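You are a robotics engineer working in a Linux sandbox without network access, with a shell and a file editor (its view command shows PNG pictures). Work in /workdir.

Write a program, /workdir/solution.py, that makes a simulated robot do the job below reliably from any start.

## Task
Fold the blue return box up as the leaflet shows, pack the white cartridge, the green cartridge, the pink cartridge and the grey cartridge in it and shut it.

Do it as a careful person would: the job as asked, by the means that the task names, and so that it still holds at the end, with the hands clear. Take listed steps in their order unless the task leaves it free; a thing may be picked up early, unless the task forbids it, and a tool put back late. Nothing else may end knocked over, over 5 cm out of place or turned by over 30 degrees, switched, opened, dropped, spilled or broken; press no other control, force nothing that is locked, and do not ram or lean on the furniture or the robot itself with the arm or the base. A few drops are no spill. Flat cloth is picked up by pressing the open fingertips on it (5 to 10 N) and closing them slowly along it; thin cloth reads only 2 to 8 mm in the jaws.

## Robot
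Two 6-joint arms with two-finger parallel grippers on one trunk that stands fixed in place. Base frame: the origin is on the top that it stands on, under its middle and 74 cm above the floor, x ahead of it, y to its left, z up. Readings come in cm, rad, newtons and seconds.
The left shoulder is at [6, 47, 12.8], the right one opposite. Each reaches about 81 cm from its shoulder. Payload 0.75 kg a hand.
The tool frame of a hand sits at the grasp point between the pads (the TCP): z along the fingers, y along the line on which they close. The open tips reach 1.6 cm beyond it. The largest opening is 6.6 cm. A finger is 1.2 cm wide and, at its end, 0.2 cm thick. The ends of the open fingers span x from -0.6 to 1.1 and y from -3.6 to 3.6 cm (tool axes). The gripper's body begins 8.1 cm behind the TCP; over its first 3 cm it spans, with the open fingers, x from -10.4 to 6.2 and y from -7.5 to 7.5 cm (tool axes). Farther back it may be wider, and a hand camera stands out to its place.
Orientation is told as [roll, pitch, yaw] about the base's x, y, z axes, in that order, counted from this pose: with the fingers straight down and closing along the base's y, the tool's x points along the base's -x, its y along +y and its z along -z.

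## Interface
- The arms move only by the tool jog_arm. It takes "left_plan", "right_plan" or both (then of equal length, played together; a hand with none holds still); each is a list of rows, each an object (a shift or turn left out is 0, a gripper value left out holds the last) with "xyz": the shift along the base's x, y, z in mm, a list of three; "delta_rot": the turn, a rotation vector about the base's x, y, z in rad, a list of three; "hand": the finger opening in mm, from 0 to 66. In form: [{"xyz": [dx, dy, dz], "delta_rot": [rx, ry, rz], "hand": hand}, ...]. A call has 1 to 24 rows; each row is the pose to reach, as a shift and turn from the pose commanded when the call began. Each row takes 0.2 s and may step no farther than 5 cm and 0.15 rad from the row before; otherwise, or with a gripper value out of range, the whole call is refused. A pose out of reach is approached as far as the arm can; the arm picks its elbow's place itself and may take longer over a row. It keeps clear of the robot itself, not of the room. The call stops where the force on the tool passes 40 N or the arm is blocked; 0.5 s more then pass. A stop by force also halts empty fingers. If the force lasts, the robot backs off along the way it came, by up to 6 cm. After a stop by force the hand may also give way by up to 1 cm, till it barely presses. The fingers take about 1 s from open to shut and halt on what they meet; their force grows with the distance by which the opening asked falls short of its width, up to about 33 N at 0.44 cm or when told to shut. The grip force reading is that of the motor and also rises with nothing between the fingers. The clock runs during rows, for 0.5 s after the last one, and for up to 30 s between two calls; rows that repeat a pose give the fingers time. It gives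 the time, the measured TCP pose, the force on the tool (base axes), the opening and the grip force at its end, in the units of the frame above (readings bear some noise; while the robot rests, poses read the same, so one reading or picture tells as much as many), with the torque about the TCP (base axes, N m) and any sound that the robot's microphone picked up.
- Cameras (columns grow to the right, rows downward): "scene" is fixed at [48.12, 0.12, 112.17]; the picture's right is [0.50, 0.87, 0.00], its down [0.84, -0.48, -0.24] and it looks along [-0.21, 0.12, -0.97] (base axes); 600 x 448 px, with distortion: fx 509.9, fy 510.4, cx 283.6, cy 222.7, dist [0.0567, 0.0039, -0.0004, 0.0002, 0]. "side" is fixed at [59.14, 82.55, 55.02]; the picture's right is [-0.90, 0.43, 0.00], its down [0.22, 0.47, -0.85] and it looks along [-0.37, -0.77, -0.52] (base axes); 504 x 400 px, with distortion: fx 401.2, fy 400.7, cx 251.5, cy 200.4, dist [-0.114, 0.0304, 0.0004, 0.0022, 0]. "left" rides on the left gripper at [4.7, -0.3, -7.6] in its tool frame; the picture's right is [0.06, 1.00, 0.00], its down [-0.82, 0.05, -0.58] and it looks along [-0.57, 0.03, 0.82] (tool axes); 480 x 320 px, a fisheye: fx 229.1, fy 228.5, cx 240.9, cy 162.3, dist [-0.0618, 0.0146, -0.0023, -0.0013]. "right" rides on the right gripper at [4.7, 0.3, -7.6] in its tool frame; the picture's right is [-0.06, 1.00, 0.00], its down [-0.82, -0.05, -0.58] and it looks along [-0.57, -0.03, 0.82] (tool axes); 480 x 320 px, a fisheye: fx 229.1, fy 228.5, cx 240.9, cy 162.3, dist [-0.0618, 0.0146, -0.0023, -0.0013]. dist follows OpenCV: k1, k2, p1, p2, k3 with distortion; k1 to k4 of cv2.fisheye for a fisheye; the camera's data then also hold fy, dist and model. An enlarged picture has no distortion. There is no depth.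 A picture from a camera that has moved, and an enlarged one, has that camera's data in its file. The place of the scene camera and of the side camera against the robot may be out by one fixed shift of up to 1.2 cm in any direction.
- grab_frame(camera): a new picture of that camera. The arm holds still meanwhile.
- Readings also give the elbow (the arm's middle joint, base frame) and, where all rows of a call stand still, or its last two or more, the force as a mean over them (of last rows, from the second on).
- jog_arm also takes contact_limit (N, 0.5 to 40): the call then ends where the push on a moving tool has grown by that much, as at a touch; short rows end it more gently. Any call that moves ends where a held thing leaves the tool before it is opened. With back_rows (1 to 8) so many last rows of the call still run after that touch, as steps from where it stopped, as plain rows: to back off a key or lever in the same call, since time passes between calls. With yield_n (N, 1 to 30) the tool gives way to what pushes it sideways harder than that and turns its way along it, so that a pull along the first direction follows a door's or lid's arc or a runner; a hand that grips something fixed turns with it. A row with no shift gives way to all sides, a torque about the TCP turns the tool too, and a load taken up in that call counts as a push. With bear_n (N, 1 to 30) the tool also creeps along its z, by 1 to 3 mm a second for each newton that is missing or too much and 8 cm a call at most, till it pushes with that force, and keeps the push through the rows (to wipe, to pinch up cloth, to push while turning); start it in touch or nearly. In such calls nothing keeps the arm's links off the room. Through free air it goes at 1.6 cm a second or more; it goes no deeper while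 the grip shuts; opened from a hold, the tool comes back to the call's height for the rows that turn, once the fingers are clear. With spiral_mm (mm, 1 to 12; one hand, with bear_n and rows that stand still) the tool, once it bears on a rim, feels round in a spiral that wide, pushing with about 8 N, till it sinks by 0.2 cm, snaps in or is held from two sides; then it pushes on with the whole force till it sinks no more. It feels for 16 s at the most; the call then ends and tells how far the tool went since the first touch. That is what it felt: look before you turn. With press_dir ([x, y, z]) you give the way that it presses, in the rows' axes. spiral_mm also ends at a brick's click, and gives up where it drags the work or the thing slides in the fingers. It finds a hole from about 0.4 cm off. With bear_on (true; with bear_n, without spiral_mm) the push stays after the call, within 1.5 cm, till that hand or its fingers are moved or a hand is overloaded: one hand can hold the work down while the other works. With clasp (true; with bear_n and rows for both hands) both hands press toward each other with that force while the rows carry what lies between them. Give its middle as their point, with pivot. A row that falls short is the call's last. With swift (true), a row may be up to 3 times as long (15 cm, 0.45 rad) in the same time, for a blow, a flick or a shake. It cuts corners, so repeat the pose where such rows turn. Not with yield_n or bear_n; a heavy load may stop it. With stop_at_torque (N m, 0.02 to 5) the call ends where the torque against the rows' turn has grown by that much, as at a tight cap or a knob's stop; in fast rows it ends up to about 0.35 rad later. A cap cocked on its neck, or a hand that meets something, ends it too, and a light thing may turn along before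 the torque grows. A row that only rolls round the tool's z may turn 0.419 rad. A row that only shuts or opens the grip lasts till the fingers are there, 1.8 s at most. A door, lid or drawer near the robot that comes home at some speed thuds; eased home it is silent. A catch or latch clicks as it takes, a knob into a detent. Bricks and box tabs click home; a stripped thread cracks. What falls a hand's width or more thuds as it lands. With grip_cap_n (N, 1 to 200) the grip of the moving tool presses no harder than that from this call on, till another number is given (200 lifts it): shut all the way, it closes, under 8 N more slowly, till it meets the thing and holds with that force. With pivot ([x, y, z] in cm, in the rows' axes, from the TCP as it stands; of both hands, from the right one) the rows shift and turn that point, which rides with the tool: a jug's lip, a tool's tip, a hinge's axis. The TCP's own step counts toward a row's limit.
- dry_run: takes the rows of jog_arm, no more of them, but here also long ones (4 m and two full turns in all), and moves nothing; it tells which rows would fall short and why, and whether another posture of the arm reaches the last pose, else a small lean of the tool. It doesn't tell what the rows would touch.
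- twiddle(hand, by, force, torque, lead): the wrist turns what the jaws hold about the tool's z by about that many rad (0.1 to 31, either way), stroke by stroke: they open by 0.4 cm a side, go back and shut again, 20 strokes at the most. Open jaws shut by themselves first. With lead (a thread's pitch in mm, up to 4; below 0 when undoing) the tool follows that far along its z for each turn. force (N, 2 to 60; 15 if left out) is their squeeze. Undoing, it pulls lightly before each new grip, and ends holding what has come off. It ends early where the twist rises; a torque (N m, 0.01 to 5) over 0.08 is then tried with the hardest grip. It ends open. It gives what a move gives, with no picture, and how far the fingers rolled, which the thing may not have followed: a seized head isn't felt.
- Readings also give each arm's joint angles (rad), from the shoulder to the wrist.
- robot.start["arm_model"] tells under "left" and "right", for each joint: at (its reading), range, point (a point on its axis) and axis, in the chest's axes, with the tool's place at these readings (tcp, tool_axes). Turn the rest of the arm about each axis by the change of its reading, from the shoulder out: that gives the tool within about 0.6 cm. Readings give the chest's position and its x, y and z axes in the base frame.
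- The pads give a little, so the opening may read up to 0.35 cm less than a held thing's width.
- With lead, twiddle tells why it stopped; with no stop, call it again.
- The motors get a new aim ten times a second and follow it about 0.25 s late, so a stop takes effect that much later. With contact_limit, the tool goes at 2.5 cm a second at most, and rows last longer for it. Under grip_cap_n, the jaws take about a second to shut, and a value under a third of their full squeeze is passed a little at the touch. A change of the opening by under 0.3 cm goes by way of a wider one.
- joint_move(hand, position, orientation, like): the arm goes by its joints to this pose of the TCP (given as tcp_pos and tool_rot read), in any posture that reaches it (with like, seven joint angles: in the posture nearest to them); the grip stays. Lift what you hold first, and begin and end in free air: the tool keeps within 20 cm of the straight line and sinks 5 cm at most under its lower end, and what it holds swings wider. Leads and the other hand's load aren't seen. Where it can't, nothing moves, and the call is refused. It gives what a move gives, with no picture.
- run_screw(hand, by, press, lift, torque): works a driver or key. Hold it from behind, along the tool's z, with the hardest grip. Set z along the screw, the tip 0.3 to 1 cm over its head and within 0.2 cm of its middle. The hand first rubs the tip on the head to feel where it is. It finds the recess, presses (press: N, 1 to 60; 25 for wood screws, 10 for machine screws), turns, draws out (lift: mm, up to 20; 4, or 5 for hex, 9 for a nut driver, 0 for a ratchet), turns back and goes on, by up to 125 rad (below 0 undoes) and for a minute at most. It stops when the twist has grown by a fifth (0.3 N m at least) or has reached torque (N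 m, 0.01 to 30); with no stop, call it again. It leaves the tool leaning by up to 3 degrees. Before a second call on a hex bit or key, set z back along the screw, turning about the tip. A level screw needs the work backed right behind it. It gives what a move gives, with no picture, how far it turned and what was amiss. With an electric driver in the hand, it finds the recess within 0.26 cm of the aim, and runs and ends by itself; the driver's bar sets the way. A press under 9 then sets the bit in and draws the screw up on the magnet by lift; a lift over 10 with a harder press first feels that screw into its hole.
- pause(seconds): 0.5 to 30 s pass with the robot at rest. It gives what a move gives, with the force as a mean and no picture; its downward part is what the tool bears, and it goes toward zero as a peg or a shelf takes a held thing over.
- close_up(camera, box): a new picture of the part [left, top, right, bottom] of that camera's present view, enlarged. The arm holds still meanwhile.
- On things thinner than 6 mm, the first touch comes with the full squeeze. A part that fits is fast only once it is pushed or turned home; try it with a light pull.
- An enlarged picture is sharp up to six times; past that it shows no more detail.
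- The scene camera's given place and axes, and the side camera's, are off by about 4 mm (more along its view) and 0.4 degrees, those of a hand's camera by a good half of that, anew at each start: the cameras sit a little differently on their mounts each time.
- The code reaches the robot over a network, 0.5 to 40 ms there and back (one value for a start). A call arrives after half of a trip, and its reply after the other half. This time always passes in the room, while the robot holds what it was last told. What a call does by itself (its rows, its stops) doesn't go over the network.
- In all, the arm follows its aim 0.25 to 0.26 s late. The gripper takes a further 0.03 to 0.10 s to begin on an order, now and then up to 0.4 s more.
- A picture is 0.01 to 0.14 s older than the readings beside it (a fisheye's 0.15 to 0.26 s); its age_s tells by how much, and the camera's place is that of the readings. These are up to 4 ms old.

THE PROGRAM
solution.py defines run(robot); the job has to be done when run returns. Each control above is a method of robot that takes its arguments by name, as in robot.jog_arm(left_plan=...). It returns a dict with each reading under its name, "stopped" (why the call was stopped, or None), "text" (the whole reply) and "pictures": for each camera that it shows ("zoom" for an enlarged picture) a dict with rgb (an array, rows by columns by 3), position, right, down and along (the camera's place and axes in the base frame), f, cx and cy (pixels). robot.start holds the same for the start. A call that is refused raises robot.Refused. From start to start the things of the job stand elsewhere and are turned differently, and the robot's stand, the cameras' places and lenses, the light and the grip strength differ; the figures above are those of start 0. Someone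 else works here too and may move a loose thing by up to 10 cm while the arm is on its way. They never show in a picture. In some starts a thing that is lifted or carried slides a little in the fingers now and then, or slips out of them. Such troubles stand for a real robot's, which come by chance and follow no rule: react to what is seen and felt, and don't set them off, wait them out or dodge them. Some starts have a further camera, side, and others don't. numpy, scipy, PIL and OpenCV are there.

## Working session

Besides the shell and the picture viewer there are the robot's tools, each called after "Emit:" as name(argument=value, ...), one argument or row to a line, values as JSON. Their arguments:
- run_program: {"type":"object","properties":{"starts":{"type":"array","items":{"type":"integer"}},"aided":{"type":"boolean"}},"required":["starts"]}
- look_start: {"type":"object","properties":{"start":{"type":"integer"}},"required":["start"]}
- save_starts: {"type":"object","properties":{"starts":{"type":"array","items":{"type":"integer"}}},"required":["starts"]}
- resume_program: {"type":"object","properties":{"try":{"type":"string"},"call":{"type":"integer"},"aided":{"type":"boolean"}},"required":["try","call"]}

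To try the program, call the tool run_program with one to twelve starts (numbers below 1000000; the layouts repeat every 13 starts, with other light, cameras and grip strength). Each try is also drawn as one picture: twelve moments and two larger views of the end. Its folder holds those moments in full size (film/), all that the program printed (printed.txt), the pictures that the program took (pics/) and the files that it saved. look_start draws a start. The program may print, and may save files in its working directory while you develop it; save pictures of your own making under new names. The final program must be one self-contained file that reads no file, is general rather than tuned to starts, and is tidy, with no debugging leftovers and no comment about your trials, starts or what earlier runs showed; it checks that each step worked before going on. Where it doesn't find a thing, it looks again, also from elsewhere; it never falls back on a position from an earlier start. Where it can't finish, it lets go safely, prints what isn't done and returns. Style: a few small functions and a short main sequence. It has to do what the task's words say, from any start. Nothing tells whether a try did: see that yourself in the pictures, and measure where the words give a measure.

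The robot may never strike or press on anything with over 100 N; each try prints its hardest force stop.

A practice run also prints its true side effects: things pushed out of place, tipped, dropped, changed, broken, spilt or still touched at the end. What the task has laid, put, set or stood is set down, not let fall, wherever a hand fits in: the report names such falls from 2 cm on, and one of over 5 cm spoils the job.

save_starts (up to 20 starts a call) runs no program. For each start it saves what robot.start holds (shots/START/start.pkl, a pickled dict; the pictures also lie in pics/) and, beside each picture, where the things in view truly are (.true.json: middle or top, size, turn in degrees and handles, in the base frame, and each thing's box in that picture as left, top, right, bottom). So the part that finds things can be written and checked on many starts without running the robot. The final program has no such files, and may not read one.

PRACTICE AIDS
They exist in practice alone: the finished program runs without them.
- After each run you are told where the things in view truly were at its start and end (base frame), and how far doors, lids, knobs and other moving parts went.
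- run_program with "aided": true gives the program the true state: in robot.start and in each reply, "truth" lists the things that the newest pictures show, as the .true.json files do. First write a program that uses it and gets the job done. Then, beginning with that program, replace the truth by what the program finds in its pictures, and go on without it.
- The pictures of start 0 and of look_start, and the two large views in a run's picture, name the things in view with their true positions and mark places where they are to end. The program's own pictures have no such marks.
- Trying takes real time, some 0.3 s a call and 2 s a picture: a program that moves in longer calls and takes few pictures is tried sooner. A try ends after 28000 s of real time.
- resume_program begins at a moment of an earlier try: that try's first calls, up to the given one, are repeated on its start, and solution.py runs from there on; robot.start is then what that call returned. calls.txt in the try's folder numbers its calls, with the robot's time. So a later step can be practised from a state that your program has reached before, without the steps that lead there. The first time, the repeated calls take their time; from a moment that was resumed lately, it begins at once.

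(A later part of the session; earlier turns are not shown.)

Emit:
run_program(
  starts=[51,55,58,61,64,65,68,69,70,71,72,73],
  aided=true,
)

```text
start 51: the program ran to its end; ended at 720 s after 553 calls; force stops 0; side effects: none; picture: runs/100_start51/film.png
truly, at the start (base frame, cm): blue return box middle [23.8, -3.0, 0.2], turned 84.0 degrees; white cartridge middle [25.3, 32.2, 1.5], turned 99.0 degrees; blue return box inside top [23.4, -2.9, 0.3], turned 84.0 degrees; green cartridge middle [18.7, 31.5, 1.5], turned 93.0 degrees; pink cartridge middle [12.0, 30.8, 1.5], turned 99.0 degrees; grey cartridge middle [5.4, 30.1, 1.5], turned 93.0 degrees; blue return box front wall middle [33.5, -4.0, 0.2], turned to 0.0 degrees (shut 90.0, open 0.0); blue return box right front ear middle [34.8, 9.4, 0.2], turned to -0.0 degrees (shut 90.0, open 0.0); blue return box right outer wall middle [25.2, 10.9, 0.2], turned to 0.0 degrees (shut 90.0, open 0.0); blue return box right wall top middle [25.6, 14.4, 0.2], turned to 0.0 degrees (shut 90.0, open 0.0); blue return box back wall middle [14.0, -2.0, 0.2], turned to -0.0 degrees (shut 90.0, open 0.0); blue return box right back ear middle [15.5, 11.4, 0.2], turned to 0.0 degrees (shut 90.0, open 0.0); blue return box left front ear middle [32.0, -17.4, 0.2], turned to -0.0 degrees (shut 90.0, open 0.0); blue return box right inner wall middle [26.0, 17.8, 0.2], turned to 0.0 degrees (shut 90.0, open 0.0); blue return box left outer wall middle [22.3, -16.9, 0.2], turned to 0.0 degrees (shut 90.0, open 0.0); blue return box left wall top middle [21.9, -20.4, 0.2], turned to 0.0 degrees (shut 90.0, open 0.0)
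truly, at the end (base frame, cm): blue return box middle [27.8, 4.0, 0.2], turned 89.0 degrees; white cartridge middle [25.3, 32.2, 1.5], turned 99.0 degrees; blue return box inside top [27.4, 4.0, 0.3], turned 89.0 degrees; green cartridge middle [18.7, 31.5, 1.5], turned 93.0 degrees; pink cartridge middle [12.0, 30.8, 1.5], turned 99.0 degrees; grey cartridge middle [5.4, 30.1, 1.5], turned 93.0 degrees; small filter tray middle [15.4, 31.1, 0.6], turned 96.0 degrees; blue return box right lid wing middle [20.8, 16.1, 13.1], turned to 5.1 degrees (shut 90.0, open 0.0); blue return box right wall top middle [28.0, 14.5, 6.5], turned to 90.0 degrees (shut 90.0, open 0.0); blue return box right outer wall middle [28.0, 14.8, 3.3], turned to 89.6 degrees (shut 90.0, open 0.0); blue return box right back ear middle [24.4, 14.5, 3.1], turned to 89.6 degrees (shut 90.0, open 0.0); blue return box right inner wall middle [28.0, 14.1, 3.4], turned to 89.3 degrees (shut 90.0, open 0.0); blue return box right front ear middle [31.8, 14.4, 3.4], turned to 89.7 degrees (shut 90.0, open 0.0); blue return box left lid wing middle [20.4, -8.0, 13.1], turned to 3.2 degrees (shut 90.0, open 0.0); blue return box tuck flap middle [19.3, 4.1, 22.1], turned to 0.0 degrees (shut 90.0, open 0.0); blue return box left wall top middle [27.7, -6.6, 6.4], turned to 94.0 degrees (shut 90.0, open 0.0)
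truly, parts that move: blue return box front wall turns from 90 (shut) to 0 (open) degrees: 0 at the start, 0 to 92.1 on the way, 86.5 at the end; blue return box right front ear turns from 90 (shut) to 0 (open) degrees: -0 at the start, -20.4 to 93.3 on the way, 89.7 at the end; blue return box right outer wall turns from 90 (shut) to 0 (open) degrees: 0 at the start, -0.4 to 90.5 on the way, 89.6 at the end; blue return box right wall top turns from 90 (shut) to 0 (open) degrees: 0 at the start, -23.1 to 98.3 on the way, 90 at the end; blue return box back wall turns from 90 (shut) to 0 (open) degrees: -0 at the start, -0 to 92.1 on the way, 90.8 at the end; blue return box right back ear turns from 90 (shut) to 0 (open) degrees: 0 at the start, -21.3 to 122.3 on the way, 89.6 at the end; blue return box left front ear turns from 90 (shut) to 0 (open) degrees: -0 at the start, -16.8 to 139.8 on the way, 89.6 at the end; blue return box right inner wall turns from 90 (shut) to 0 (open) degrees: 0 at the start, -24.8 to 111.6 on the way, 89.3 at the end
Trying again: the end wall springs open.
Stopped: stop. Not done: packing, the lid's wings, shutting the lid.
calls 553

start 55: the program ran to its end; ended at 711 s after 551 calls; force stops 1, the hardest at 40 N; side effects: none; picture: runs/100_start55/film.png
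truly, at the start (base frame, cm): blue return box middle [25.6, -5.8, 0.2], turned 63.0 degrees; white cartridge middle [29.5, 45.2, 1.5], turned -153.0 degrees; blue return box inside top [25.3, -5.6, 0.3], turned 63.0 degrees; green cartridge middle [32.2, 39.1, 1.5], turned -159.0 degrees; pink cartridge middle [35.0, 33.0, 1.5], turned -153.0 degrees; grey cartridge middle [37.8, 26.9, 1.5], turned -159.0 degrees; blue return box right outer wall middle [32.0, 6.7, 0.2], turned to 0.0 degrees (shut 90.0, open 0.0); blue return box right wall top middle [33.6, 9.8, 0.2], turned to 0.0 degrees (shut 90.0, open 0.0); blue return box front wall middle [34.3, -10.3, 0.2], turned to 0.0 degrees (shut 90.0, open 0.0); blue return box right front ear middle [40.4, 1.8, 0.2], turned to -0.0 degrees (shut 90.0, open 0.0); blue return box back wall middle [16.9, -1.3, 0.2], turned to -0.0 degrees (shut 90.0, open 0.0); blue return box right back ear middle [23.2, 10.6, 0.2], turned to 0.0 degrees (shut 90.0, open 0.0); blue return box right inner wall middle [35.2, 12.8, 0.2], turned to 0.0 degrees (shut 90.0, open 0.0); blue return box left outer wall middle [19.2, -18.2, 0.2], turned to 0.0 degrees (shut 90.0, open 0.0); blue return box right lid wing middle [13.7, 13.9, 0.2], turned to 0.0 degrees (shut 90.0, open 0.0); blue return box lid middle [8.3, 3.1, 0.2], turned to -0.0 degrees (shut 90.0, open 0.0)
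truly, at the end (base frame, cm): blue return box middle [27.0, 3.2, 0.2], turned 90.0 degrees; white cartridge middle [29.5, 44.7, 1.5], turned -152.0 degrees; blue return box inside top [26.6, 3.2, 0.3], turned 90.0 degrees; green cartridge middle [32.4, 38.6, 1.5], turned -158.0 degrees; pink cartridge middle [35.2, 32.5, 1.5], turned -152.0 degrees; grey cartridge middle [38.0, 26.5, 1.5], turned -158.0 degrees; small filter tray middle [33.8, 35.6, 0.6], turned -155.0 degrees; blue return box right lid wing middle [20.5, 15.3, 13.1], turned to 0.3 degrees (shut 90.0, open 0.0); blue return box right wall top middle [27.1, 13.8, 6.5], turned to 86.7 degrees (shut 90.0, open 0.0); blue return box right outer wall middle [27.1, 14.1, 3.3], turned to 89.6 degrees (shut 90.0, open 0.0); blue return box right back ear middle [23.4, 13.8, 3.2], turned to 89.6 degrees (shut 90.0, open 0.0); blue return box right front ear middle [31.0, 13.7, 3.4], turned to 89.6 degrees (shut 90.0, open 0.0); blue return box right inner wall middle [27.1, 13.4, 3.4], turned to 92.6 degrees (shut 90.0, open 0.0); blue return box left lid wing middle [20.3, -8.8, 13.1], turned to -0.9 degrees (shut 90.0, open 0.0); blue return box tuck flap middle [20.5, 3.3, 22.2], turned to -0.0 degrees (shut 90.0, open 0.0); blue return box left wall top middle [26.9, -7.3, 6.4], turned to 94.0 degrees (shut 90.0, open 0.0)
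truly, parts that move: blue return box right outer wall turns from 90 (shut) to 0 (open) degrees: 0 at the start, -3.6 to 90.9 on the way, 89.6 at the end; blue return box right wall top turns from 90 (shut) to 0 (open) degrees: 0 at the start, 0 to 98 on the way, 86.7 at the end; blue return box front wall turns from 90 (shut) to 0 (open) degrees: 0 at the start, 0 to 92 on the way, 85.8 at the end; blue return box right front ear turns from 90 (shut) to 0 (open) degrees: -0 at the start, -18.5 to 103.4 on the way, 89.6 at the end; blue return box back wall turns from 90 (shut) to 0 (open) degrees: -0 at the start, -0 to 92 on the way, 90.4 at the end; blue return box right back ear turns from 90 (shut) to 0 (open) degrees: 0 at the start, -21.2 to 123.9 on the way, 89.6 at the end; blue return box right inner wall turns from 90 (shut) to 0 (open) degrees: 0 at the start, -0.1 to 110.4 on the way, 92.6 at the end; blue return box left outer wall turns from 90 (shut) to 0 (open) degrees: 0 at the start, -1.8 to 90.8 on the way, 89.6 at the end
Trying again: the flat box did not slide to its place.
Stopped: stop. Not done: packing, the lid's wings, shutting the lid.
calls 551

start 58: the program ran to its end; ended at 590 s after 494 calls; force stops 1, the hardest at 40 N; side effects: none; picture: runs/100_start58/film.png
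truly, at the start (base frame, cm): blue return box middle [26.6, -2.1, 0.2], turned 98.0 degrees; white cartridge middle [36.8, 40.4, 1.5], turned 115.0 degrees; blue return box inside top [26.2, -2.2, 0.3], turned 98.0 degrees; green cartridge middle [30.6, 37.9, 1.5], turned 109.0 degrees; pink cartridge middle [24.4, 35.3, 1.5], turned 115.0 degrees; grey cartridge middle [18.2, 32.8, 1.5], turned 109.0 degrees; small filter tray middle [27.5, 36.6, 0.6], turned 112.0 degrees; blue return box left inner wall middle [29.6, -22.8, 0.2], turned to 0.0 degrees (shut 90.0, open 0.0); blue return box left wall top middle [29.1, -19.4, 0.2], turned to 0.0 degrees (shut 90.0, open 0.0); blue return box left outer wall middle [28.6, -16.0, 0.2], turned to 0.0 degrees (shut 90.0, open 0.0); blue return box left front ear middle [38.1, -14.1, 0.2], turned to -0.0 degrees (shut 90.0, open 0.0); blue return box right inner wall middle [23.6, 18.6, 0.2], turned to 0.0 degrees (shut 90.0, open 0.0); blue return box left back ear middle [18.9, -16.8, 0.2], turned to 0.0 degrees (shut 90.0, open 0.0); blue return box right wall top middle [24.1, 15.2, 0.2], turned to 0.0 degrees (shut 90.0, open 0.0); blue return box right front ear middle [34.3, 12.6, 0.2], turned to -0.0 degrees (shut 90.0, open 0.0); blue return box right outer wall middle [24.6, 11.7, 0.2], turned to 0.0 degrees (shut 90.0, open 0.0)
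truly, at the end (base frame, cm): blue return box middle [31.5, -12.0, 0.2], turned 89.0 degrees; white cartridge middle [36.8, 40.4, 1.5], turned 115.0 degrees; blue return box inside top [31.1, -12.0, 0.3], turned 89.0 degrees; green cartridge middle [30.6, 37.9, 1.5], turned 109.0 degrees; pink cartridge middle [24.4, 35.3, 1.5], turned 115.0 degrees; grey cartridge middle [18.2, 32.8, 1.5], turned 109.0 degrees; blue return box left front ear middle [35.9, -22.9, 3.9], turned to 82.5 degrees (shut 90.0, open 0.0); blue return box left back ear middle [25.3, -22.5, 4.3], turned to 86.3 degrees (shut 90.0, open 0.0); blue return box left outer wall middle [31.2, -26.0, 0.2], turned to 1.1 degrees (shut 90.0, open 0.0); blue return box left wall top middle [31.1, -29.4, 0.3], turned to -0.1 degrees (shut 90.0, open 0.0); blue return box front wall middle [39.0, -12.1, 3.1], turned to 73.2 degrees (shut 90.0, open 0.0); blue return box left lid wing middle [16.5, -23.7, 10.3], turned to -1.3 degrees (shut 90.0, open 0.0); blue return box back wall middle [23.0, -11.8, 2.7], turned to 54.9 degrees (shut 90.0, open 0.0); blue return box left inner wall middle [31.0, -32.9, 0.4], turned to 0.1 degrees (shut 90.0, open 0.0); blue return box lid middle [16.9, -11.7, 10.2], turned to -6.2 degrees (shut 90.0, open 0.0); blue return box right front ear middle [36.3, -1.5, 3.9], turned to 87.9 degrees (shut 90.0, open 0.0)
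truly, parts that move: blue return box left inner wall turns from 90 (shut) to 0 (open) degrees: 0 at the start, 0 to 2.5 on the way, 0.1 at the end; blue return box left wall top turns from 90 (shut) to 0 (open) degrees: 0 at the start, -0.5 to 1.4 on the way, -0.1 at the end; blue return box left outer wall turns from 90 (shut) to 0 (open) degrees: 0 at the start, -5.2 to 14.7 on the way, 1.1 at the end; blue return box left front ear turns from 90 (shut) to 0 (open) degrees: -0 at the start, -19.4 to 148.5 on the way, 82.5 at the end; blue return box right inner wall turns from 90 (shut) to 0 (open) degrees: 0 at the start, -21.7 to 30.4 on the way, -2 at the end; blue return box left back ear turns from 90 (shut) to 0 (open) degrees: 0 at the start, -8.5 to 145.7 on the way, 86.3 at the end; blue return box right wall top turns from 90 (shut) to 0 (open) degrees: 0 at the start, -26.7 to 31.6 on the way, 13 at the end; blue return box right front ear turns from 90 (shut) to 0 (open) degrees: -0 at the start, -21 to 159.5 on the way, 87.9 at the end
Trying again: the flat box did not slide to its place.
Trying again: the end wall springs open.
Trying again: the end wall springs open.
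Stopped: the end wall springs open. Not done: the left end wall, the right end wall, packing, the lid's wings, shutting the lid.
calls 494

start 61: the program ran to its end; ended at 588 s after 503 calls; force stops 0; side effects: none; picture: runs/100_start61/film.png
truly, at the start (base frame, cm): blue return box middle [25.5, -5.5, 0.2], turned 64.0 degrees; white cartridge middle [30.4, 46.5, 1.5], turned 166.0 degrees; blue return box inside top [25.1, -5.4, 0.3], turned 64.0 degrees; green cartridge middle [28.5, 40.1, 1.5], turned 160.0 degrees; pink cartridge middle [26.6, 33.7, 1.5], turned 166.0 degrees; grey cartridge middle [24.6, 27.3, 1.5], turned 160.0 degrees; blue return box right outer wall middle [31.5, 7.1, 0.2], turned to 0.0 degrees (shut 90.0, open 0.0); blue return box right wall top middle [33.0, 10.2, 0.2], turned to 0.0 degrees (shut 90.0, open 0.0); blue return box right back ear middle [22.6, 10.8, 0.2], turned to 0.0 degrees (shut 90.0, open 0.0); blue return box right front ear middle [40.0, 2.4, 0.2], turned to -0.0 degrees (shut 90.0, open 0.0); blue return box back wall middle [16.6, -1.3, 0.2], turned to -0.0 degrees (shut 90.0, open 0.0); blue return box front wall middle [34.3, -9.8, 0.2], turned to 0.0 degrees (shut 90.0, open 0.0); blue return box right inner wall middle [34.5, 13.3, 0.2], turned to 0.0 degrees (shut 90.0, open 0.0); small filter tray middle [27.5, 36.9, 0.6], turned 163.0 degrees; blue return box right lid wing middle [13.0, 13.8, 0.2], turned to 0.0 degrees (shut 90.0, open 0.0); blue return box lid middle [7.9, 2.9, 0.2], turned to -0.0 degrees (shut 90.0, open 0.0)
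truly, at the end (base frame, cm): blue return box middle [28.9, -6.6, 0.2], turned 82.0 degrees; white cartridge middle [30.4, 46.5, 1.5], turned 166.0 degrees; blue return box inside top [28.5, -6.6, 0.3], turned 82.0 degrees; green cartridge middle [28.5, 40.1, 1.5], turned 160.0 degrees; pink cartridge middle [26.6, 33.7, 1.5], turned 166.0 degrees; grey cartridge middle [24.6, 27.3, 1.5], turned 160.0 degrees; small filter tray middle [27.5, 36.9, 0.6], turned 163.0 degrees; blue return box left inner wall middle [26.2, -27.4, 0.3], turned to 0.1 degrees (shut 90.0, open 0.0); blue return box left lid wing middle [15.7, -17.1, 12.1], turned to 0.8 degrees (shut 90.0, open 0.0); blue return box left wall top middle [26.6, -24.0, 0.2], turned to -0.1 degrees (shut 90.0, open 0.0); blue return box left back ear middle [22.2, -17.6, 4.0], turned to 66.0 degrees (shut 90.0, open 0.0); blue return box left front ear middle [31.7, -18.4, 3.6], turned to 73.7 degrees (shut 90.0, open 0.0); blue return box left outer wall middle [27.1, -20.5, 0.2], turned to 0.8 degrees (shut 90.0, open 0.0); blue return box right lid wing middle [18.8, 6.9, 12.0], turned to -0.5 degrees (shut 90.0, open 0.0); blue return box right wall top middle [30.9, 8.0, 5.4], turned to 41.6 degrees (shut 90.0, open 0.0); blue return box tuck flap middle [13.4, -4.6, 20.3], turned to -0.0 degrees (shut 90.0, open 0.0)
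truly, parts that move: blue return box right outer wall turns from 90 (shut) to 0 (open) degrees: 0 at the start, -1.9 to 91.2 on the way, 51.5 at the end; blue return box right wall top turns from 90 (shut) to 0 (open) degrees: 0 at the start, -0.1 to 77.3 on the way, 41.6 at the end; blue return box right back ear turns from 90 (shut) to 0 (open) degrees: 0 at the start, -20.7 to 124.9 on the way, 88.5 at the end; blue return box right front ear turns from 90 (shut) to 0 (open) degrees: -0 at the start, -19.3 to 116 on the way, 88.1 at the end; blue return box back wall turns from 90 (shut) to 0 (open) degrees: -0 at the start, -0 to 92.1 on the way, 68.8 at the end; blue return box front wall turns from 90 (shut) to 0 (open) degrees: 0 at the start, 0 to 92.1 on the way, 80 at the end; blue return box right inner wall turns from 90 (shut) to 0 (open) degrees: 0 at the start, 0 to 122.9 on the way, 70.3 at the end; blue return box right lid wing turns from 90 (shut) to 0 (open) degrees: 0 at the start, -5.2 to 1.4 on the way, -0.5 at the end
Trying again: the back wall is not upright.
Trying again: the end wall springs open.
Trying again: the end wall springs open.
Stopped: the end wall springs open. Not done: the left end wall, the right end wall, packing, the lid's wings, shutting the lid.
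calls 503

start 64: the program ran to its end; ended at 584 s after 488 calls; force stops 0; side effects: none; picture: runs/100_start64/film.png
truly, at the start (base frame, cm): blue return box middle [23.8, -3.0, 0.2], turned 84.0 degrees; white cartridge middle [25.3, 32.2, 1.5], turned 99.0 degrees; blue return box inside top [23.4, -2.9, 0.3], turned 84.0 degrees; green cartridge middle [18.7, 31.5, 1.5], turned 93.0 degrees; pink cartridge middle [12.0, 30.8, 1.5], turned 99.0 degrees; grey cartridge middle [5.4, 30.1, 1.5], turned 93.0 degrees; blue return box left inner wall middle [21.6, -23.8, 0.2], turned to 0.0 degrees (shut 90.0, open 0.0); blue return box left front ear middle [32.0, -17.4, 0.2], turned to -0.0 degrees (shut 90.0, open 0.0); blue return box left wall top middle [21.9, -20.4, 0.2], turned to 0.0 degrees (shut 90.0, open 0.0); small filter tray middle [15.3, 31.1, 0.6], turned 96.0 degrees; blue return box right inner wall middle [25.9, 17.8, 0.2], turned to 0.0 degrees (shut 90.0, open 0.0); blue return box left outer wall middle [22.3, -16.9, 0.2], turned to 0.0 degrees (shut 90.0, open 0.0); blue return box right wall top middle [25.6, 14.4, 0.2], turned to 0.0 degrees (shut 90.0, open 0.0); blue return box right front ear middle [34.8, 9.4, 0.2], turned to -0.0 degrees (shut 90.0, open 0.0); blue return box right outer wall middle [25.2, 10.9, 0.2], turned to 0.0 degrees (shut 90.0, open 0.0)
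truly, at the end (base frame, cm): blue return box middle [31.1, -5.4, 0.2], turned 81.0 degrees; white cartridge middle [25.3, 32.2, 1.5], turned 99.0 degrees; blue return box inside top [30.7, -5.4, 0.3], turned 81.0 degrees; green cartridge middle [18.7, 31.5, 1.5], turned 93.0 degrees; pink cartridge middle [12.0, 30.8, 1.5], turned 99.0 degrees; grey cartridge middle [5.4, 30.1, 1.5], turned 93.0 degrees; blue return box left inner wall middle [27.9, -26.1, 0.3], turned to 0.1 degrees (shut 90.0, open 0.0); small filter tray middle [15.3, 31.1, 0.6], turned 96.0 degrees; blue return box left lid wing middle [18.2, -15.6, 12.3], turned to 0.4 degrees (shut 90.0, open 0.0); blue return box left wall top middle [28.5, -22.7, 0.2], turned to -0.1 degrees (shut 90.0, open 0.0); blue return box left back ear middle [24.3, -16.2, 3.9], turned to 66.0 degrees (shut 90.0, open 0.0); blue return box left front ear middle [33.7, -17.2, 3.6], turned to 75.2 degrees (shut 90.0, open 0.0); blue return box left outer wall middle [29.0, -19.2, 0.2], turned to 0.7 degrees (shut 90.0, open 0.0); blue return box right lid wing middle [21.9, 8.2, 12.3], turned to 0.9 degrees (shut 90.0, open 0.0); blue return box right wall top middle [33.4, 9.1, 5.5], turned to 41.6 degrees (shut 90.0, open 0.0); blue return box tuck flap middle [16.8, -3.2, 20.8], turned to -0.0 degrees (shut 90.0, open 0.0)
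truly, parts that move: blue return box left inner wall turns from 90 (shut) to 0 (open) degrees: 0 at the start, 0 to 1.9 on the way, 0.1 at the end; blue return box left front ear turns from 90 (shut) to 0 (open) degrees: -0 at the start, -16.7 to 119.8 on the way, 75.2 at the end; blue return box left wall top turns from 90 (shut) to 0 (open) degrees: 0 at the start, -0.4 to 1.2 on the way, -0.1 at the end; blue return box right inner wall turns from 90 (shut) to 0 (open) degrees: 0 at the start, -16.6 to 115.2 on the way, 70.6 at the end; blue return box left outer wall turns from 90 (shut) to 0 (open) degrees: 0 at the start, -4.1 to 11.3 on the way, 0.7 at the end; blue return box right wall top turns from 90 (shut) to 0 (open) degrees: 0 at the start, -8 to 73.9 on the way, 41.6 at the end; blue return box right front ear turns from 90 (shut) to 0 (open) degrees: -0 at the start, -21 to 112 on the way, 89.1 at the end; blue return box right outer wall turns from 90 (shut) to 0 (open) degrees: 0 at the start, -0.1 to 91.1 on the way, 83 at the end
Trying again: the end wall's tabs have not clicked home.
Trying again: the end wall springs open.
Stopped: the end wall springs open. Not done: the left end wall, the right end wall, packing, the lid's wings, shutting the lid.
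calls 488

start 65: the program ran to its end; ended at 540 s after 471 calls; force stops 0; side effects: none; picture: runs/100_start65/film.png
truly, at the start (base frame, cm): blue return box middle [26.3, -10.1, 0.2], turned 69.0 degrees; white cartridge middle [33.4, 44.7, 1.5], turned 168.0 degrees; blue return box inside top [26.0, -9.9, 0.3], turned 69.0 degrees; green cartridge middle [31.7, 38.2, 1.5], turned 162.0 degrees; pink cartridge middle [30.0, 31.8, 1.5], turned 168.0 degrees; grey cartridge middle [28.3, 25.3, 1.5], turned 162.0 degrees; blue return box right outer wall middle [31.3, 3.0, 0.2], turned to 0.0 degrees (shut 90.0, open 0.0); blue return box right wall top middle [32.6, 6.2, 0.2], turned to 0.0 degrees (shut 90.0, open 0.0); blue return box right back ear middle [22.1, 6.0, 0.2], turned to 0.0 degrees (shut 90.0, open 0.0); blue return box right inner wall middle [33.8, 9.5, 0.2], turned to 0.0 degrees (shut 90.0, open 0.0); blue return box right front ear middle [40.2, -0.9, 0.2], turned to -0.0 degrees (shut 90.0, open 0.0); blue return box back wall middle [17.2, -6.6, 0.2], turned to -0.0 degrees (shut 90.0, open 0.0); blue return box front wall middle [35.5, -13.6, 0.2], turned to 0.0 degrees (shut 90.0, open 0.0); blue return box right lid wing middle [12.3, 8.2, 0.2], turned to 0.0 degrees (shut 90.0, open 0.0); blue return box lid middle [8.2, -3.1, 0.2], turned to -0.0 degrees (shut 90.0, open 0.0); blue return box left outer wall middle [21.3, -23.2, 0.2], turned to 0.0 degrees (shut 90.0, open 0.0)
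truly, at the end (base frame, cm): blue return box middle [31.6, -5.6, 0.2], turned 81.0 degrees; white cartridge middle [33.4, 44.7, 1.5], turned 168.0 degrees; blue return box inside top [31.3, -5.6, 0.3], turned 81.0 degrees; green cartridge middle [31.7, 38.2, 1.5], turned 162.0 degrees; pink cartridge middle [30.0, 31.8, 1.5], turned 168.0 degrees; grey cartridge middle [28.3, 25.3, 1.5], turned 162.0 degrees; small filter tray middle [30.9, 35.0, 0.6], turned 165.0 degrees; blue return box left inner wall middle [28.3, -26.3, 0.3], turned to 0.0 degrees (shut 90.0, open 0.0); blue return box left lid wing middle [18.4, -15.7, 12.2], turned to 0.9 degrees (shut 90.0, open 0.0); blue return box left wall top middle [28.8, -22.9, 0.2], turned to -0.0 degrees (shut 90.0, open 0.0); blue return box left front ear middle [34.1, -17.6, 3.6], turned to 72.8 degrees (shut 90.0, open 0.0); blue return box left back ear middle [24.6, -16.3, 4.0], turned to 65.9 degrees (shut 90.0, open 0.0); blue return box left outer wall middle [29.4, -19.4, 0.2], turned to 0.7 degrees (shut 90.0, open 0.0); blue return box right lid wing middle [22.3, 8.1, 12.2], turned to 0.7 degrees (shut 90.0, open 0.0); blue return box right wall top middle [34.0, 8.9, 5.4], turned to 42.1 degrees (shut 90.0, open 0.0); blue return box tuck flap middle [16.9, -3.2, 20.6], turned to -0.0 degrees (shut 90.0, open 0.0)
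truly, parts that move: blue return box right outer wall turns from 90 (shut) to 0 (open) degrees: 0 at the start, -0.5 to 91.2 on the way, 51.5 at the end; blue return box right wall top turns from 90 (shut) to 0 (open) degrees: 0 at the start, -7.5 to 74.5 on the way, 42.1 at the end; blue return box right back ear turns from 90 (shut) to 0 (open) degrees: 0 at the start, -20.6 to 122.7 on the way, 88.5 at the end; blue return box right inner wall turns from 90 (shut) to 0 (open) degrees: 0 at the start, -14.3 to 113.3 on the way, 66.6 at the end; blue return box right front ear turns from 90 (shut) to 0 (open) degrees: -0 at the start, -21.9 to 114.1 on the way, 87.4 at the end; blue return box back wall turns from 90 (shut) to 0 (open) degrees: -0 at the start, -0 to 92 on the way, 68.3 at the end; blue return box front wall turns from 90 (shut) to 0 (open) degrees: 0 at the start, 0 to 91.9 on the way, 80.1 at the end; blue return box right lid wing turns from 90 (shut) to 0 (open) degrees: 0 at the start, -4.5 to 1.4 on the way, 0.7 at the end
Trying again: the end wall springs open.
Trying again: the end wall springs open.
Stopped: the end wall springs open. Not done: the left end wall, the right end wall, packing, the lid's wings, shutting the lid.
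calls 471

start 68: the program ran to its end; ended at 569 s after 468 calls; force stops 0; side effects: none; picture: runs/100_start68/film.png
truly, at the start (base frame, cm): blue return box middle [25.6, -5.8, 0.2], turned 63.0 degrees; white cartridge middle [29.5, 45.2, 1.5], turned -153.0 degrees; blue return box inside top [25.3, -5.6, 0.3], turned 63.0 degrees; green cartridge middle [32.2, 39.1, 1.5], turned -159.0 degrees; pink cartridge middle [35.0, 33.0, 1.5], turned -153.0 degrees; grey cartridge middle [37.8, 26.9, 1.5], turned -159.0 degrees; small filter tray middle [33.6, 36.1, 0.6], turned -156.0 degrees; blue return box left front ear middle [28.1, -22.2, 0.2], turned to -0.0 degrees (shut 90.0, open 0.0); blue return box left inner wall middle [16.1, -24.4, 0.2], turned to 0.0 degrees (shut 90.0, open 0.0); blue return box left wall top middle [17.6, -21.3, 0.2], turned to 0.0 degrees (shut 90.0, open 0.0); blue return box left outer wall middle [19.2, -18.2, 0.2], turned to 0.0 degrees (shut 90.0, open 0.0); blue return box front wall middle [34.3, -10.3, 0.2], turned to 0.0 degrees (shut 90.0, open 0.0); blue return box right inner wall middle [35.2, 12.8, 0.2], turned to 0.0 degrees (shut 90.0, open 0.0)
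truly, at the end (base frame, cm): blue return box middle [31.4, -6.8, 0.2], turned 77.0 degrees; white cartridge middle [29.5, 45.2, 1.5], turned -153.0 degrees; blue return box inside top [31.0, -6.8, 0.3], turned 77.0 degrees; green cartridge middle [32.2, 39.1, 1.5], turned -159.0 degrees; pink cartridge middle [35.0, 33.0, 1.5], turned -153.0 degrees; grey cartridge middle [37.8, 26.9, 1.5], turned -159.0 degrees; small filter tray middle [33.6, 36.1, 0.6], turned -156.0 degrees; blue return box left inner wall middle [26.6, -27.2, 0.3], turned to 0.0 degrees (shut 90.0, open 0.0); blue return box left wall top middle [27.4, -23.9, 0.2], turned to -0.0 degrees (shut 90.0, open 0.0); blue return box left lid wing middle [17.6, -16.0, 12.2], turned to 0.9 degrees (shut 90.0, open 0.0); blue return box left front ear middle [33.0, -18.9, 3.6], turned to 72.9 degrees (shut 90.0, open 0.0); blue return box left outer wall middle [28.2, -20.5, 0.2], turned to 0.8 degrees (shut 90.0, open 0.0); blue return box left back ear middle [23.7, -17.0, 4.0], turned to 66.8 degrees (shut 90.0, open 0.0); blue return box right lid wing middle [23.0, 7.5, 12.2], turned to -1.5 degrees (shut 90.0, open 0.0); blue return box right wall top middle [34.8, 7.5, 5.4], turned to 41.4 degrees (shut 90.0, open 0.0); blue return box tuck flap middle [16.9, -3.4, 20.6], turned to -0.0 degrees (shut 90.0, open 0.0)
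truly, parts that move: blue return box left front ear turns from 90 (shut) to 0 (open) degrees: -0 at the start, -17.1 to 124.3 on the way, 72.9 at the end; blue return box left inner wall turns from 90 (shut) to 0 (open) degrees: 0 at the start, 0 to 1.1 on the way, 0 at the end; blue return box left wall top turns from 90 (shut) to 0 (open) degrees: 0 at the start, -0.5 to 0.8 on the way, -0 at the end; blue return box left outer wall turns from 90 (shut) to 0 (open) degrees: 0 at the start, -2.4 to 10.3 on the way, 0.8 at the end; blue return box front wall turns from 90 (shut) to 0 (open) degrees: 0 at the start, 0 to 92.1 on the way, 81.1 at the end; blue return box right inner wall turns from 90 (shut) to 0 (open) degrees: 0 at the start, -15.3 to 115.2 on the way, 68 at the end; blue return box left back ear turns from 90 (shut) to 0 (open) degrees: 0 at the start, -7.3 to 124.9 on the way, 66.8 at the end; blue return box left lid wing turns from 90 (shut) to 0 (open) degrees: 0 at the start, 0 to 1 on the way, 0.9 at the end
Trying again: the flat box did not slide to its place.
Trying again: the end wall springs open.
Trying again: the end wall springs open.
Stopped: the end wall springs open. Not done: the left end wall, the right end wall, packing, the lid's wings, shutting the lid.
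calls 468

start 69: the program ran to its end; ended at 720 s after 566 calls; force stops 1, the hardest at 40 N; side effects: none; picture: runs/100_start69/film.png
truly, at the start (base frame, cm): blue return box middle [24.5, -1.9, 0.2], turned 71.0 degrees; white cartridge middle [17.7, 34.9, 1.5], turned -85.0 degrees; blue return box inside top [24.1, -1.8, 0.3], turned 71.0 degrees; green cartridge middle [24.4, 35.1, 1.5], turned -91.0 degrees; pink cartridge middle [31.1, 35.3, 1.5], turned -85.0 degrees; grey cartridge middle [37.8, 35.5, 1.5], turned -91.0 degrees; blue return box front wall middle [33.7, -5.2, 0.2], turned to 0.0 degrees (shut 90.0, open 0.0); blue return box right outer wall middle [29.1, 11.3, 0.2], turned to 0.0 degrees (shut 90.0, open 0.0); blue return box right front ear middle [38.1, 7.6, 0.2], turned to -0.0 degrees (shut 90.0, open 0.0); blue return box right wall top middle [30.3, 14.6, 0.2], turned to 0.0 degrees (shut 90.0, open 0.0); blue return box back wall middle [15.2, 1.3, 0.2], turned to -0.0 degrees (shut 90.0, open 0.0); blue return box right back ear middle [19.8, 14.0, 0.2], turned to 0.0 degrees (shut 90.0, open 0.0); blue return box right inner wall middle [31.4, 17.8, 0.2], turned to 0.0 degrees (shut 90.0, open 0.0); small filter tray middle [27.7, 35.2, 0.6], turned -88.0 degrees; blue return box left outer wall middle [19.8, -15.1, 0.2], turned to 0.0 degrees (shut 90.0, open 0.0); blue return box left front ear middle [29.1, -17.9, 0.2], turned to -0.0 degrees (shut 90.0, open 0.0)
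truly, at the end (base frame, cm): blue return box middle [26.1, 2.9, 0.2], turned 92.0 degrees; white cartridge middle [17.7, 34.9, 1.5], turned -85.0 degrees; blue return box inside top [25.7, 2.9, 0.3], turned 92.0 degrees; green cartridge middle [24.4, 35.1, 1.5], turned -91.0 degrees; pink cartridge middle [31.1, 35.3, 1.5], turned -85.0 degrees; grey cartridge middle [37.8, 35.5, 1.5], turned -91.0 degrees; small filter tray middle [27.7, 35.2, 0.6], turned -88.0 degrees; blue return box right lid wing middle [17.5, 14.6, 13.0], turned to 5.1 degrees (shut 90.0, open 0.0); blue return box right wall top middle [25.6, 13.5, 6.5], turned to 80.9 degrees (shut 90.0, open 0.0); blue return box right outer wall middle [25.6, 13.8, 3.3], turned to 89.6 degrees (shut 90.0, open 0.0); blue return box right front ear middle [29.6, 13.6, 3.4], turned to 89.5 degrees (shut 90.0, open 0.0); blue return box right back ear middle [21.7, 13.3, 3.4], turned to 89.5 degrees (shut 90.0, open 0.0); blue return box left lid wing middle [18.7, -9.4, 13.1], turned to 9.9 degrees (shut 90.0, open 0.0); blue return box right inner wall middle [25.6, 13.1, 3.5], turned to 98.4 degrees (shut 90.0, open 0.0); blue return box left wall top middle [26.5, -7.6, 6.5], turned to 90.3 degrees (shut 90.0, open 0.0); blue return box tuck flap middle [16.2, 2.5, 22.0], turned to -0.0 degrees (shut 90.0, open 0.0)
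truly, parts that move: blue return box front wall turns from 90 (shut) to 0 (open) degrees: 0 at the start, 0 to 92.1 on the way, 84.9 at the end; blue return box right outer wall turns from 90 (shut) to 0 (open) degrees: 0 at the start, 0 to 91.2 on the way, 89.6 at the end; blue return box right front ear turns from 90 (shut) to 0 (open) degrees: -0 at the start, -21.2 to 115.6 on the way, 89.5 at the end; blue return box right wall top turns from 90 (shut) to 0 (open) degrees: 0 at the start, -18.3 to 90 on the way, 80.9 at the end; blue return box back wall turns from 90 (shut) to 0 (open) degrees: -0 at the start, -0 to 92.1 on the way, 84.9 at the end; blue return box right back ear turns from 90 (shut) to 0 (open) degrees: 0 at the start, -20.6 to 124.8 on the way, 89.5 at the end; blue return box right inner wall turns from 90 (shut) to 0 (open) degrees: 0 at the start, -29.1 to 111.7 on the way, 98.4 at the end; blue return box left outer wall turns from 90 (shut) to 0 (open) degrees: 0 at the start, -3.8 to 92.1 on the way, 89.5 at the end
Trying again: the flat box did not slide to its place.
Trying again: the end wall springs open.
Stopped: stop. Not done: packing, the lid's wings, shutting the lid.
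calls 566

start 70: the program ran to its end; ended at 776 s after 611 calls; force stops 1, the hardest at 40 N; side effects: none; picture: runs/100_start70/film.png
truly, at the start (base frame, cm): blue return box middle [24.2, -4.3, 0.2], turned 99.0 degrees; white cartridge middle [29.7, 25.7, 1.5], turned 16.0 degrees; blue return box inside top [23.8, -4.4, 0.3], turned 99.0 degrees; green cartridge middle [28.2, 32.3, 1.5], turned 10.0 degrees; pink cartridge middle [26.7, 38.8, 1.5], turned 16.0 degrees; grey cartridge middle [25.3, 45.3, 1.5], turned 10.0 degrees; blue return box front wall middle [33.9, -2.8, 0.2], turned to 0.0 degrees (shut 90.0, open 0.0); blue return box right front ear middle [31.6, 10.5, 0.2], turned to -0.0 degrees (shut 90.0, open 0.0); blue return box right outer wall middle [22.0, 9.5, 0.2], turned to 0.0 degrees (shut 90.0, open 0.0); blue return box right wall top middle [21.4, 12.9, 0.2], turned to 0.0 degrees (shut 90.0, open 0.0); blue return box back wall middle [14.5, -5.9, 0.2], turned to -0.0 degrees (shut 90.0, open 0.0); blue return box right inner wall middle [20.8, 16.3, 0.2], turned to 0.0 degrees (shut 90.0, open 0.0); blue return box right back ear middle [12.5, 7.4, 0.2], turned to 0.0 degrees (shut 90.0, open 0.0); blue return box left front ear middle [35.9, -16.1, 0.2], turned to -0.0 degrees (shut 90.0, open 0.0); blue return box left outer wall middle [26.5, -18.2, 0.2], turned to 0.0 degrees (shut 90.0, open 0.0); small filter tray middle [27.5, 35.5, 0.6], turned 13.0 degrees
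truly, at the end (base frame, cm): blue return box middle [26.7, 3.8, 0.2], turned 90.0 degrees; white cartridge middle [29.7, 25.7, 1.5], turned 16.0 degrees; blue return box inside top [26.3, 3.8, 0.3], turned 90.0 degrees; green cartridge middle [28.2, 32.3, 1.5], turned 10.0 degrees; pink cartridge middle [26.7, 38.8, 1.5], turned 16.0 degrees; grey cartridge middle [25.3, 45.3, 1.5], turned 10.0 degrees; small filter tray middle [27.5, 35.5, 0.6], turned 13.0 degrees; blue return box right lid wing middle [19.8, 15.9, 13.1], turned to -1.1 degrees (shut 90.0, open 0.0); blue return box right wall top middle [26.8, 14.3, 6.4], turned to 91.7 degrees (shut 90.0, open 0.0); blue return box right outer wall middle [26.8, 14.7, 3.3], turned to 89.6 degrees (shut 90.0, open 0.0); blue return box right back ear middle [23.1, 14.3, 3.2], turned to 89.6 degrees (shut 90.0, open 0.0); blue return box right front ear middle [30.6, 14.3, 3.4], turned to 89.5 degrees (shut 90.0, open 0.0); blue return box right inner wall middle [26.8, 13.9, 3.3], turned to 87.6 degrees (shut 90.0, open 0.0); blue return box left lid wing middle [19.7, -8.2, 13.1], turned to 0.2 degrees (shut 90.0, open 0.0); blue return box tuck flap middle [19.6, 3.9, 22.2], turned to -0.0 degrees (shut 90.0, open 0.0); blue return box left wall top middle [26.6, -6.7, 6.4], turned to 93.9 degrees (shut 90.0, open 0.0)
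truly, parts that move: blue return box front wall turns from 90 (shut) to 0 (open) degrees: 0 at the start, 0 to 92.1 on the way, 85.9 at the end; blue return box right front ear turns from 90 (shut) to 0 (open) degrees: -0 at the start, -20.7 to 111.7 on the way, 89.5 at the end; blue return box right outer wall turns from 90 (shut) to 0 (open) degrees: 0 at the start, -0.8 to 91 on the way, 89.6 at the end; blue return box right wall top turns from 90 (shut) to 0 (open) degrees: 0 at the start, -7.8 to 99.2 on the way, 91.7 at the end; blue return box back wall turns from 90 (shut) to 0 (open) degrees: -0 at the start, -0 to 92 on the way, 89 at the end; blue return box right inner wall turns from 90 (shut) to 0 (open) degrees: 0 at the start, -16.3 to 110.6 on the way, 87.6 at the end; blue return box right back ear turns from 90 (shut) to 0 (open) degrees: 0 at the start, -20.4 to 122.1 on the way, 89.6 at the end; blue return box left front ear turns from 90 (shut) to 0 (open) degrees: -0 at the start, -14.4 to 120.1 on the way, 89.6 at the end
Trying again: the end wall springs open.
Trying again: the end wall springs open.
Stopped: stop. Not done: packing, the lid's wings, shutting the lid.
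calls 611

start 71: the program ran to its end; ended at 575 s after 485 calls; force stops 1, the hardest at 40 N; side effects: none; picture: runs/100_start71/film.png
truly, at the start (base frame, cm): blue return box middle [26.6, -2.1, 0.2], turned 98.0 degrees; white cartridge middle [36.8, 40.4, 1.5], turned 115.0 degrees; blue return box inside top [26.2, -2.2, 0.3], turned 98.0 degrees; green cartridge middle [30.6, 37.9, 1.5], turned 109.0 degrees; pink cartridge middle [24.4, 35.3, 1.5], turned 115.0 degrees; grey cartridge middle [18.2, 32.8, 1.5], turned 109.0 degrees; small filter tray middle [27.5, 36.6, 0.6], turned 112.0 degrees; blue return box left inner wall middle [29.6, -22.8, 0.2], turned to 0.0 degrees (shut 90.0, open 0.0); blue return box left wall top middle [29.1, -19.4, 0.2], turned to 0.0 degrees (shut 90.0, open 0.0); blue return box right inner wall middle [23.6, 18.6, 0.2], turned to 0.0 degrees (shut 90.0, open 0.0); blue return box left outer wall middle [28.6, -16.0, 0.2], turned to 0.0 degrees (shut 90.0, open 0.0); blue return box left front ear middle [38.1, -14.1, 0.2], turned to -0.0 degrees (shut 90.0, open 0.0); blue return box right front ear middle [34.3, 12.6, 0.2], turned to -0.0 degrees (shut 90.0, open 0.0); blue return box right wall top middle [24.1, 15.2, 0.2], turned to 0.0 degrees (shut 90.0, open 0.0); blue return box left back ear middle [18.9, -16.8, 0.2], turned to 0.0 degrees (shut 90.0, open 0.0); blue return box right outer wall middle [24.6, 11.7, 0.2], turned to 0.0 degrees (shut 90.0, open 0.0)
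truly, at the end (base frame, cm): blue return box middle [32.4, -6.6, 0.2], turned 82.0 degrees; white cartridge middle [36.8, 40.4, 1.5], turned 115.0 degrees; blue return box inside top [32.0, -6.5, 0.3], turned 82.0 degrees; green cartridge middle [30.6, 37.9, 1.5], turned 109.0 degrees; pink cartridge middle [24.4, 35.3, 1.5], turned 115.0 degrees; grey cartridge middle [18.2, 32.8, 1.5], turned 109.0 degrees; blue return box left front ear middle [35.5, -17.9, 3.8], turned to 84.6 degrees (shut 90.0, open 0.0); blue return box left wall top middle [30.1, -23.9, 0.2], turned to 0.5 degrees (shut 90.0, open 0.0); blue return box left inner wall middle [29.6, -27.3, 0.2], turned to 0.1 degrees (shut 90.0, open 0.0); blue return box left outer wall middle [30.5, -20.5, 0.2], turned to -0.0 degrees (shut 90.0, open 0.0); blue return box left back ear middle [25.7, -16.4, 4.2], turned to 87.0 degrees (shut 90.0, open 0.0); blue return box front wall middle [39.8, -7.6, 3.2], turned to 74.9 degrees (shut 90.0, open 0.0); blue return box left lid wing middle [18.3, -16.8, 11.7], turned to 1.2 degrees (shut 90.0, open 0.0); small filter tray middle [27.5, 36.6, 0.6], turned 112.0 degrees; blue return box back wall middle [24.4, -5.5, 3.0], turned to 62.7 degrees (shut 90.0, open 0.0); blue return box right front ear middle [38.4, 3.3, 3.9], turned to 86.9 degrees (shut 90.0, open 0.0)
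truly, parts that move: blue return box left inner wall turns from 90 (shut) to 0 (open) degrees: 0 at the start, 0 to 2.5 on the way, 0.1 at the end; blue return box left wall top turns from 90 (shut) to 0 (open) degrees: 0 at the start, -0.4 to 1.5 on the way, 0.5 at the end; blue return box right inner wall turns from 90 (shut) to 0 (open) degrees: 0 at the start, -62.1 to 122.2 on the way, 70.3 at the end; blue return box left outer wall turns from 90 (shut) to 0 (open) degrees: 0 at the start, -5.3 to 4 on the way, -0 at the end; blue return box left front ear turns from 90 (shut) to 0 (open) degrees: -0 at the start, -18.9 to 146.2 on the way, 84.6 at the end; blue return box right front ear turns from 90 (shut) to 0 (open) degrees: -0 at the start, -21 to 96.4 on the way, 86.9 at the end; blue return box right wall top turns from 90 (shut) to 0 (open) degrees: 0 at the start, -27.4 to 60.1 on the way, 31.1 at the end; blue return box left back ear turns from 90 (shut) to 0 (open) degrees: 0 at the start, -9.7 to 150.5 on the way, 87 at the end
Trying again: the flat box did not slide to its place.
Trying again: the end wall's tabs have not clicked home.
Trying again: the end wall springs open.
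Stopped: the end wall springs open. Not done: the left end wall, the right end wall, packing, the lid's wings, shutting the lid.
calls 485

start 72: the program ran to its end; ended at 567 s after 484 calls; force stops 0; side effects: filter box on the floor; picture: runs/100_start72/film.png
truly, at the start (base frame, cm): blue return box middle [26.3, -7.9, 0.2], turned 114.0 degrees; white cartridge middle [30.5, 45.3, 1.5], turned 150.0 degrees; blue return box inside top [25.9, -8.1, 0.3], turned 114.0 degrees; green cartridge middle [26.9, 39.7, 1.5], turned 144.0 degrees; pink cartridge middle [23.3, 34.0, 1.5], turned 150.0 degrees; grey cartridge middle [19.7, 28.4, 1.5], turned 144.0 degrees; blue return box right front ear middle [29.7, 8.3, 0.2], turned to -0.0 degrees (shut 90.0, open 0.0); blue return box front wall middle [35.2, -4.0, 0.2], turned to 0.0 degrees (shut 90.0, open 0.0); blue return box right outer wall middle [20.7, 4.9, 0.2], turned to 0.0 degrees (shut 90.0, open 0.0); blue return box right wall top middle [19.3, 8.1, 0.2], turned to 0.0 degrees (shut 90.0, open 0.0); blue return box right inner wall middle [17.9, 11.2, 0.2], turned to 0.0 degrees (shut 90.0, open 0.0); blue return box right back ear middle [12.0, 0.5, 0.2], turned to 0.0 degrees (shut 90.0, open 0.0); blue return box back wall middle [17.3, -11.9, 0.2], turned to -0.0 degrees (shut 90.0, open 0.0); blue return box left front ear middle [40.6, -16.4, 0.2], turned to -0.0 degrees (shut 90.0, open 0.0); small filter tray middle [25.1, 36.8, 0.6], turned 147.0 degrees; blue return box left outer wall middle [31.9, -20.8, 0.2], turned to 0.0 degrees (shut 90.0, open 0.0)
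truly, at the end (base frame, cm): blue return box middle [28.5, -48.0, -66.2], turned 20.0 degrees; white cartridge middle [30.5, 45.3, 1.5], turned 150.0 degrees; green cartridge middle [26.9, 39.7, 1.5], turned 144.0 degrees; pink cartridge middle [23.3, 34.0, 1.5], turned 150.0 degrees; grey cartridge middle [19.7, 28.4, 1.5], turned 144.0 degrees; small filter tray middle [25.1, 36.8, 0.6], turned 147.0 degrees
truly, parts that move: blue return box right front ear turns from 90 (shut) to 0 (open) degrees: -0 at the start, -21 to 159.4 on the way, 88.9 at the end; blue return box front wall turns from 90 (shut) to 0 (open) degrees: 0 at the start, 0 to 92 on the way, 61.2 at the end; blue return box right outer wall turns from 90 (shut) to 0 (open) degrees: 0 at the start, -0.3 to 120.4 on the way, 67.1 at the end; blue return box right wall top turns from 90 (shut) to 0 (open) degrees: 0 at the start, -25.4 to 20 on the way, 1.7 at the end; blue return box right inner wall turns from 90 (shut) to 0 (open) degrees: 0 at the start, -44.3 to 31.5 on the way, 2.4 at the end; blue return box right back ear turns from 90 (shut) to 0 (open) degrees: 0 at the start, -23.2 to 154 on the way, 86 at the end; blue return box back wall turns from 90 (shut) to 0 (open) degrees: -0 at the start, -0 to 92 on the way, 47.9 at the end; blue return box left front ear turns from 90 (shut) to 0 (open) degrees: -0 at the start, -19 to 152.5 on the way, 119 at the end
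Trying again: the end wall springs open.
Trying again: the end wall springs open.
Stopped: the end wall springs open. Not done: the left end wall, the right end wall, packing, the lid's wings, shutting the lid.
calls 484

start 73: the program ran to its end; ended at 672 s after 513 calls; force stops 0; side effects: none; picture: runs/100_start73/film.png
truly, at the start (base frame, cm): blue return box middle [26.2, -9.1, 0.2], turned 93.0 degrees; white cartridge middle [3.0, 21.6, 1.5], turned -58.0 degrees; blue return box inside top [25.8, -9.1, 0.3], turned 93.0 degrees; green cartridge middle [8.9, 24.9, 1.5], turned -64.0 degrees; pink cartridge middle [14.7, 28.2, 1.5], turned -58.0 degrees; grey cartridge middle [20.6, 31.5, 1.5], turned -64.0 degrees; blue return box left inner wall middle [27.3, -30.0, 0.2], turned to 0.0 degrees (shut 90.0, open 0.0); blue return box left wall top middle [27.1, -26.5, 0.2], turned to 0.0 degrees (shut 90.0, open 0.0); blue return box left front ear middle [36.6, -22.0, 0.2], turned to -0.0 degrees (shut 90.0, open 0.0); blue return box left outer wall middle [26.9, -23.1, 0.2], turned to 0.0 degrees (shut 90.0, open 0.0); small filter tray middle [11.8, 26.5, 0.6], turned -61.0 degrees; blue return box left back ear middle [17.3, -23.1, 0.2], turned to 0.0 degrees (shut 90.0, open 0.0); blue return box right inner wall middle [25.0, 11.8, 0.2], turned to 0.0 degrees (shut 90.0, open 0.0); blue return box right wall top middle [25.2, 8.4, 0.2], turned to 0.0 degrees (shut 90.0, open 0.0); blue return box front wall middle [35.9, -8.5, 0.2], turned to 0.0 degrees (shut 90.0, open 0.0)
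truly, at the end (base frame, cm): blue return box middle [27.4, 4.0, 0.2], turned 91.0 degrees; white cartridge middle [3.0, 21.6, 1.5], turned -58.0 degrees; blue return box inside top [27.0, 4.0, 0.3], turned 91.0 degrees; green cartridge middle [8.9, 24.9, 1.5], turned -64.0 degrees; pink cartridge middle [14.7, 28.2, 1.5], turned -58.0 degrees; grey cartridge middle [20.6, 31.5, 1.5], turned -64.0 degrees; blue return box right lid wing middle [20.8, 16.0, 13.1], turned to -1.2 degrees (shut 90.0, open 0.0); small filter tray middle [11.8, 26.5, 0.6], turned -61.0 degrees; blue return box right wall top middle [27.3, 14.5, 6.4], turned to 91.9 degrees (shut 90.0, open 0.0); blue return box right outer wall middle [27.3, 14.8, 3.3], turned to 89.6 degrees (shut 90.0, open 0.0); blue return box right back ear middle [23.7, 14.4, 3.1], turned to 89.6 degrees (shut 90.0, open 0.0); blue return box left lid wing middle [21.1, -8.2, 13.1], turned to 0.7 degrees (shut 90.0, open 0.0); blue return box right inner wall middle [27.3, 14.1, 3.3], turned to 87.4 degrees (shut 90.0, open 0.0); blue return box right front ear middle [31.0, 14.5, 3.2], turned to 89.6 degrees (shut 90.0, open 0.0); blue return box tuck flap middle [21.1, 3.9, 22.2], turned to -0.0 degrees (shut 90.0, open 0.0); blue return box left wall top middle [27.5, -6.6, 6.4], turned to 93.8 degrees (shut 90.0, open 0.0)
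truly, parts that move: blue return box left inner wall turns from 90 (shut) to 0 (open) degrees: 0 at the start, 0 to 110.3 on the way, 85.5 at the end; blue return box left wall top turns from 90 (shut) to 0 (open) degrees: 0 at the start, -0.4 to 98.5 on the way, 93.8 at the end; blue return box left front ear turns from 90 (shut) to 0 (open) degrees: -0 at the start, -14.1 to 112.3 on the way, 90.3 at the end; blue return box left outer wall turns from 90 (shut) to 0 (open) degrees: 0 at the start, -2.5 to 90.5 on the way, 89.6 at the end; blue return box left back ear turns from 90 (shut) to 0 (open) degrees: 0 at the start, -6.8 to 120.7 on the way, 90.2 at the end; blue return box right inner wall turns from 90 (shut) to 0 (open) degrees: 0 at the start, -12.8 to 110.9 on the way, 87.4 at the end; blue return box right wall top turns from 90 (shut) to 0 (open) degrees: 0 at the start, -4.8 to 98.5 on the way, 91.9 at the end; blue return box front wall turns from 90 (shut) to 0 (open) degrees: 0 at the start, 0 to 92.1 on the way, 89.8 at the end
Stopped: stop. Not done: packing, the lid's wings, shutting the lid.
calls 513
```

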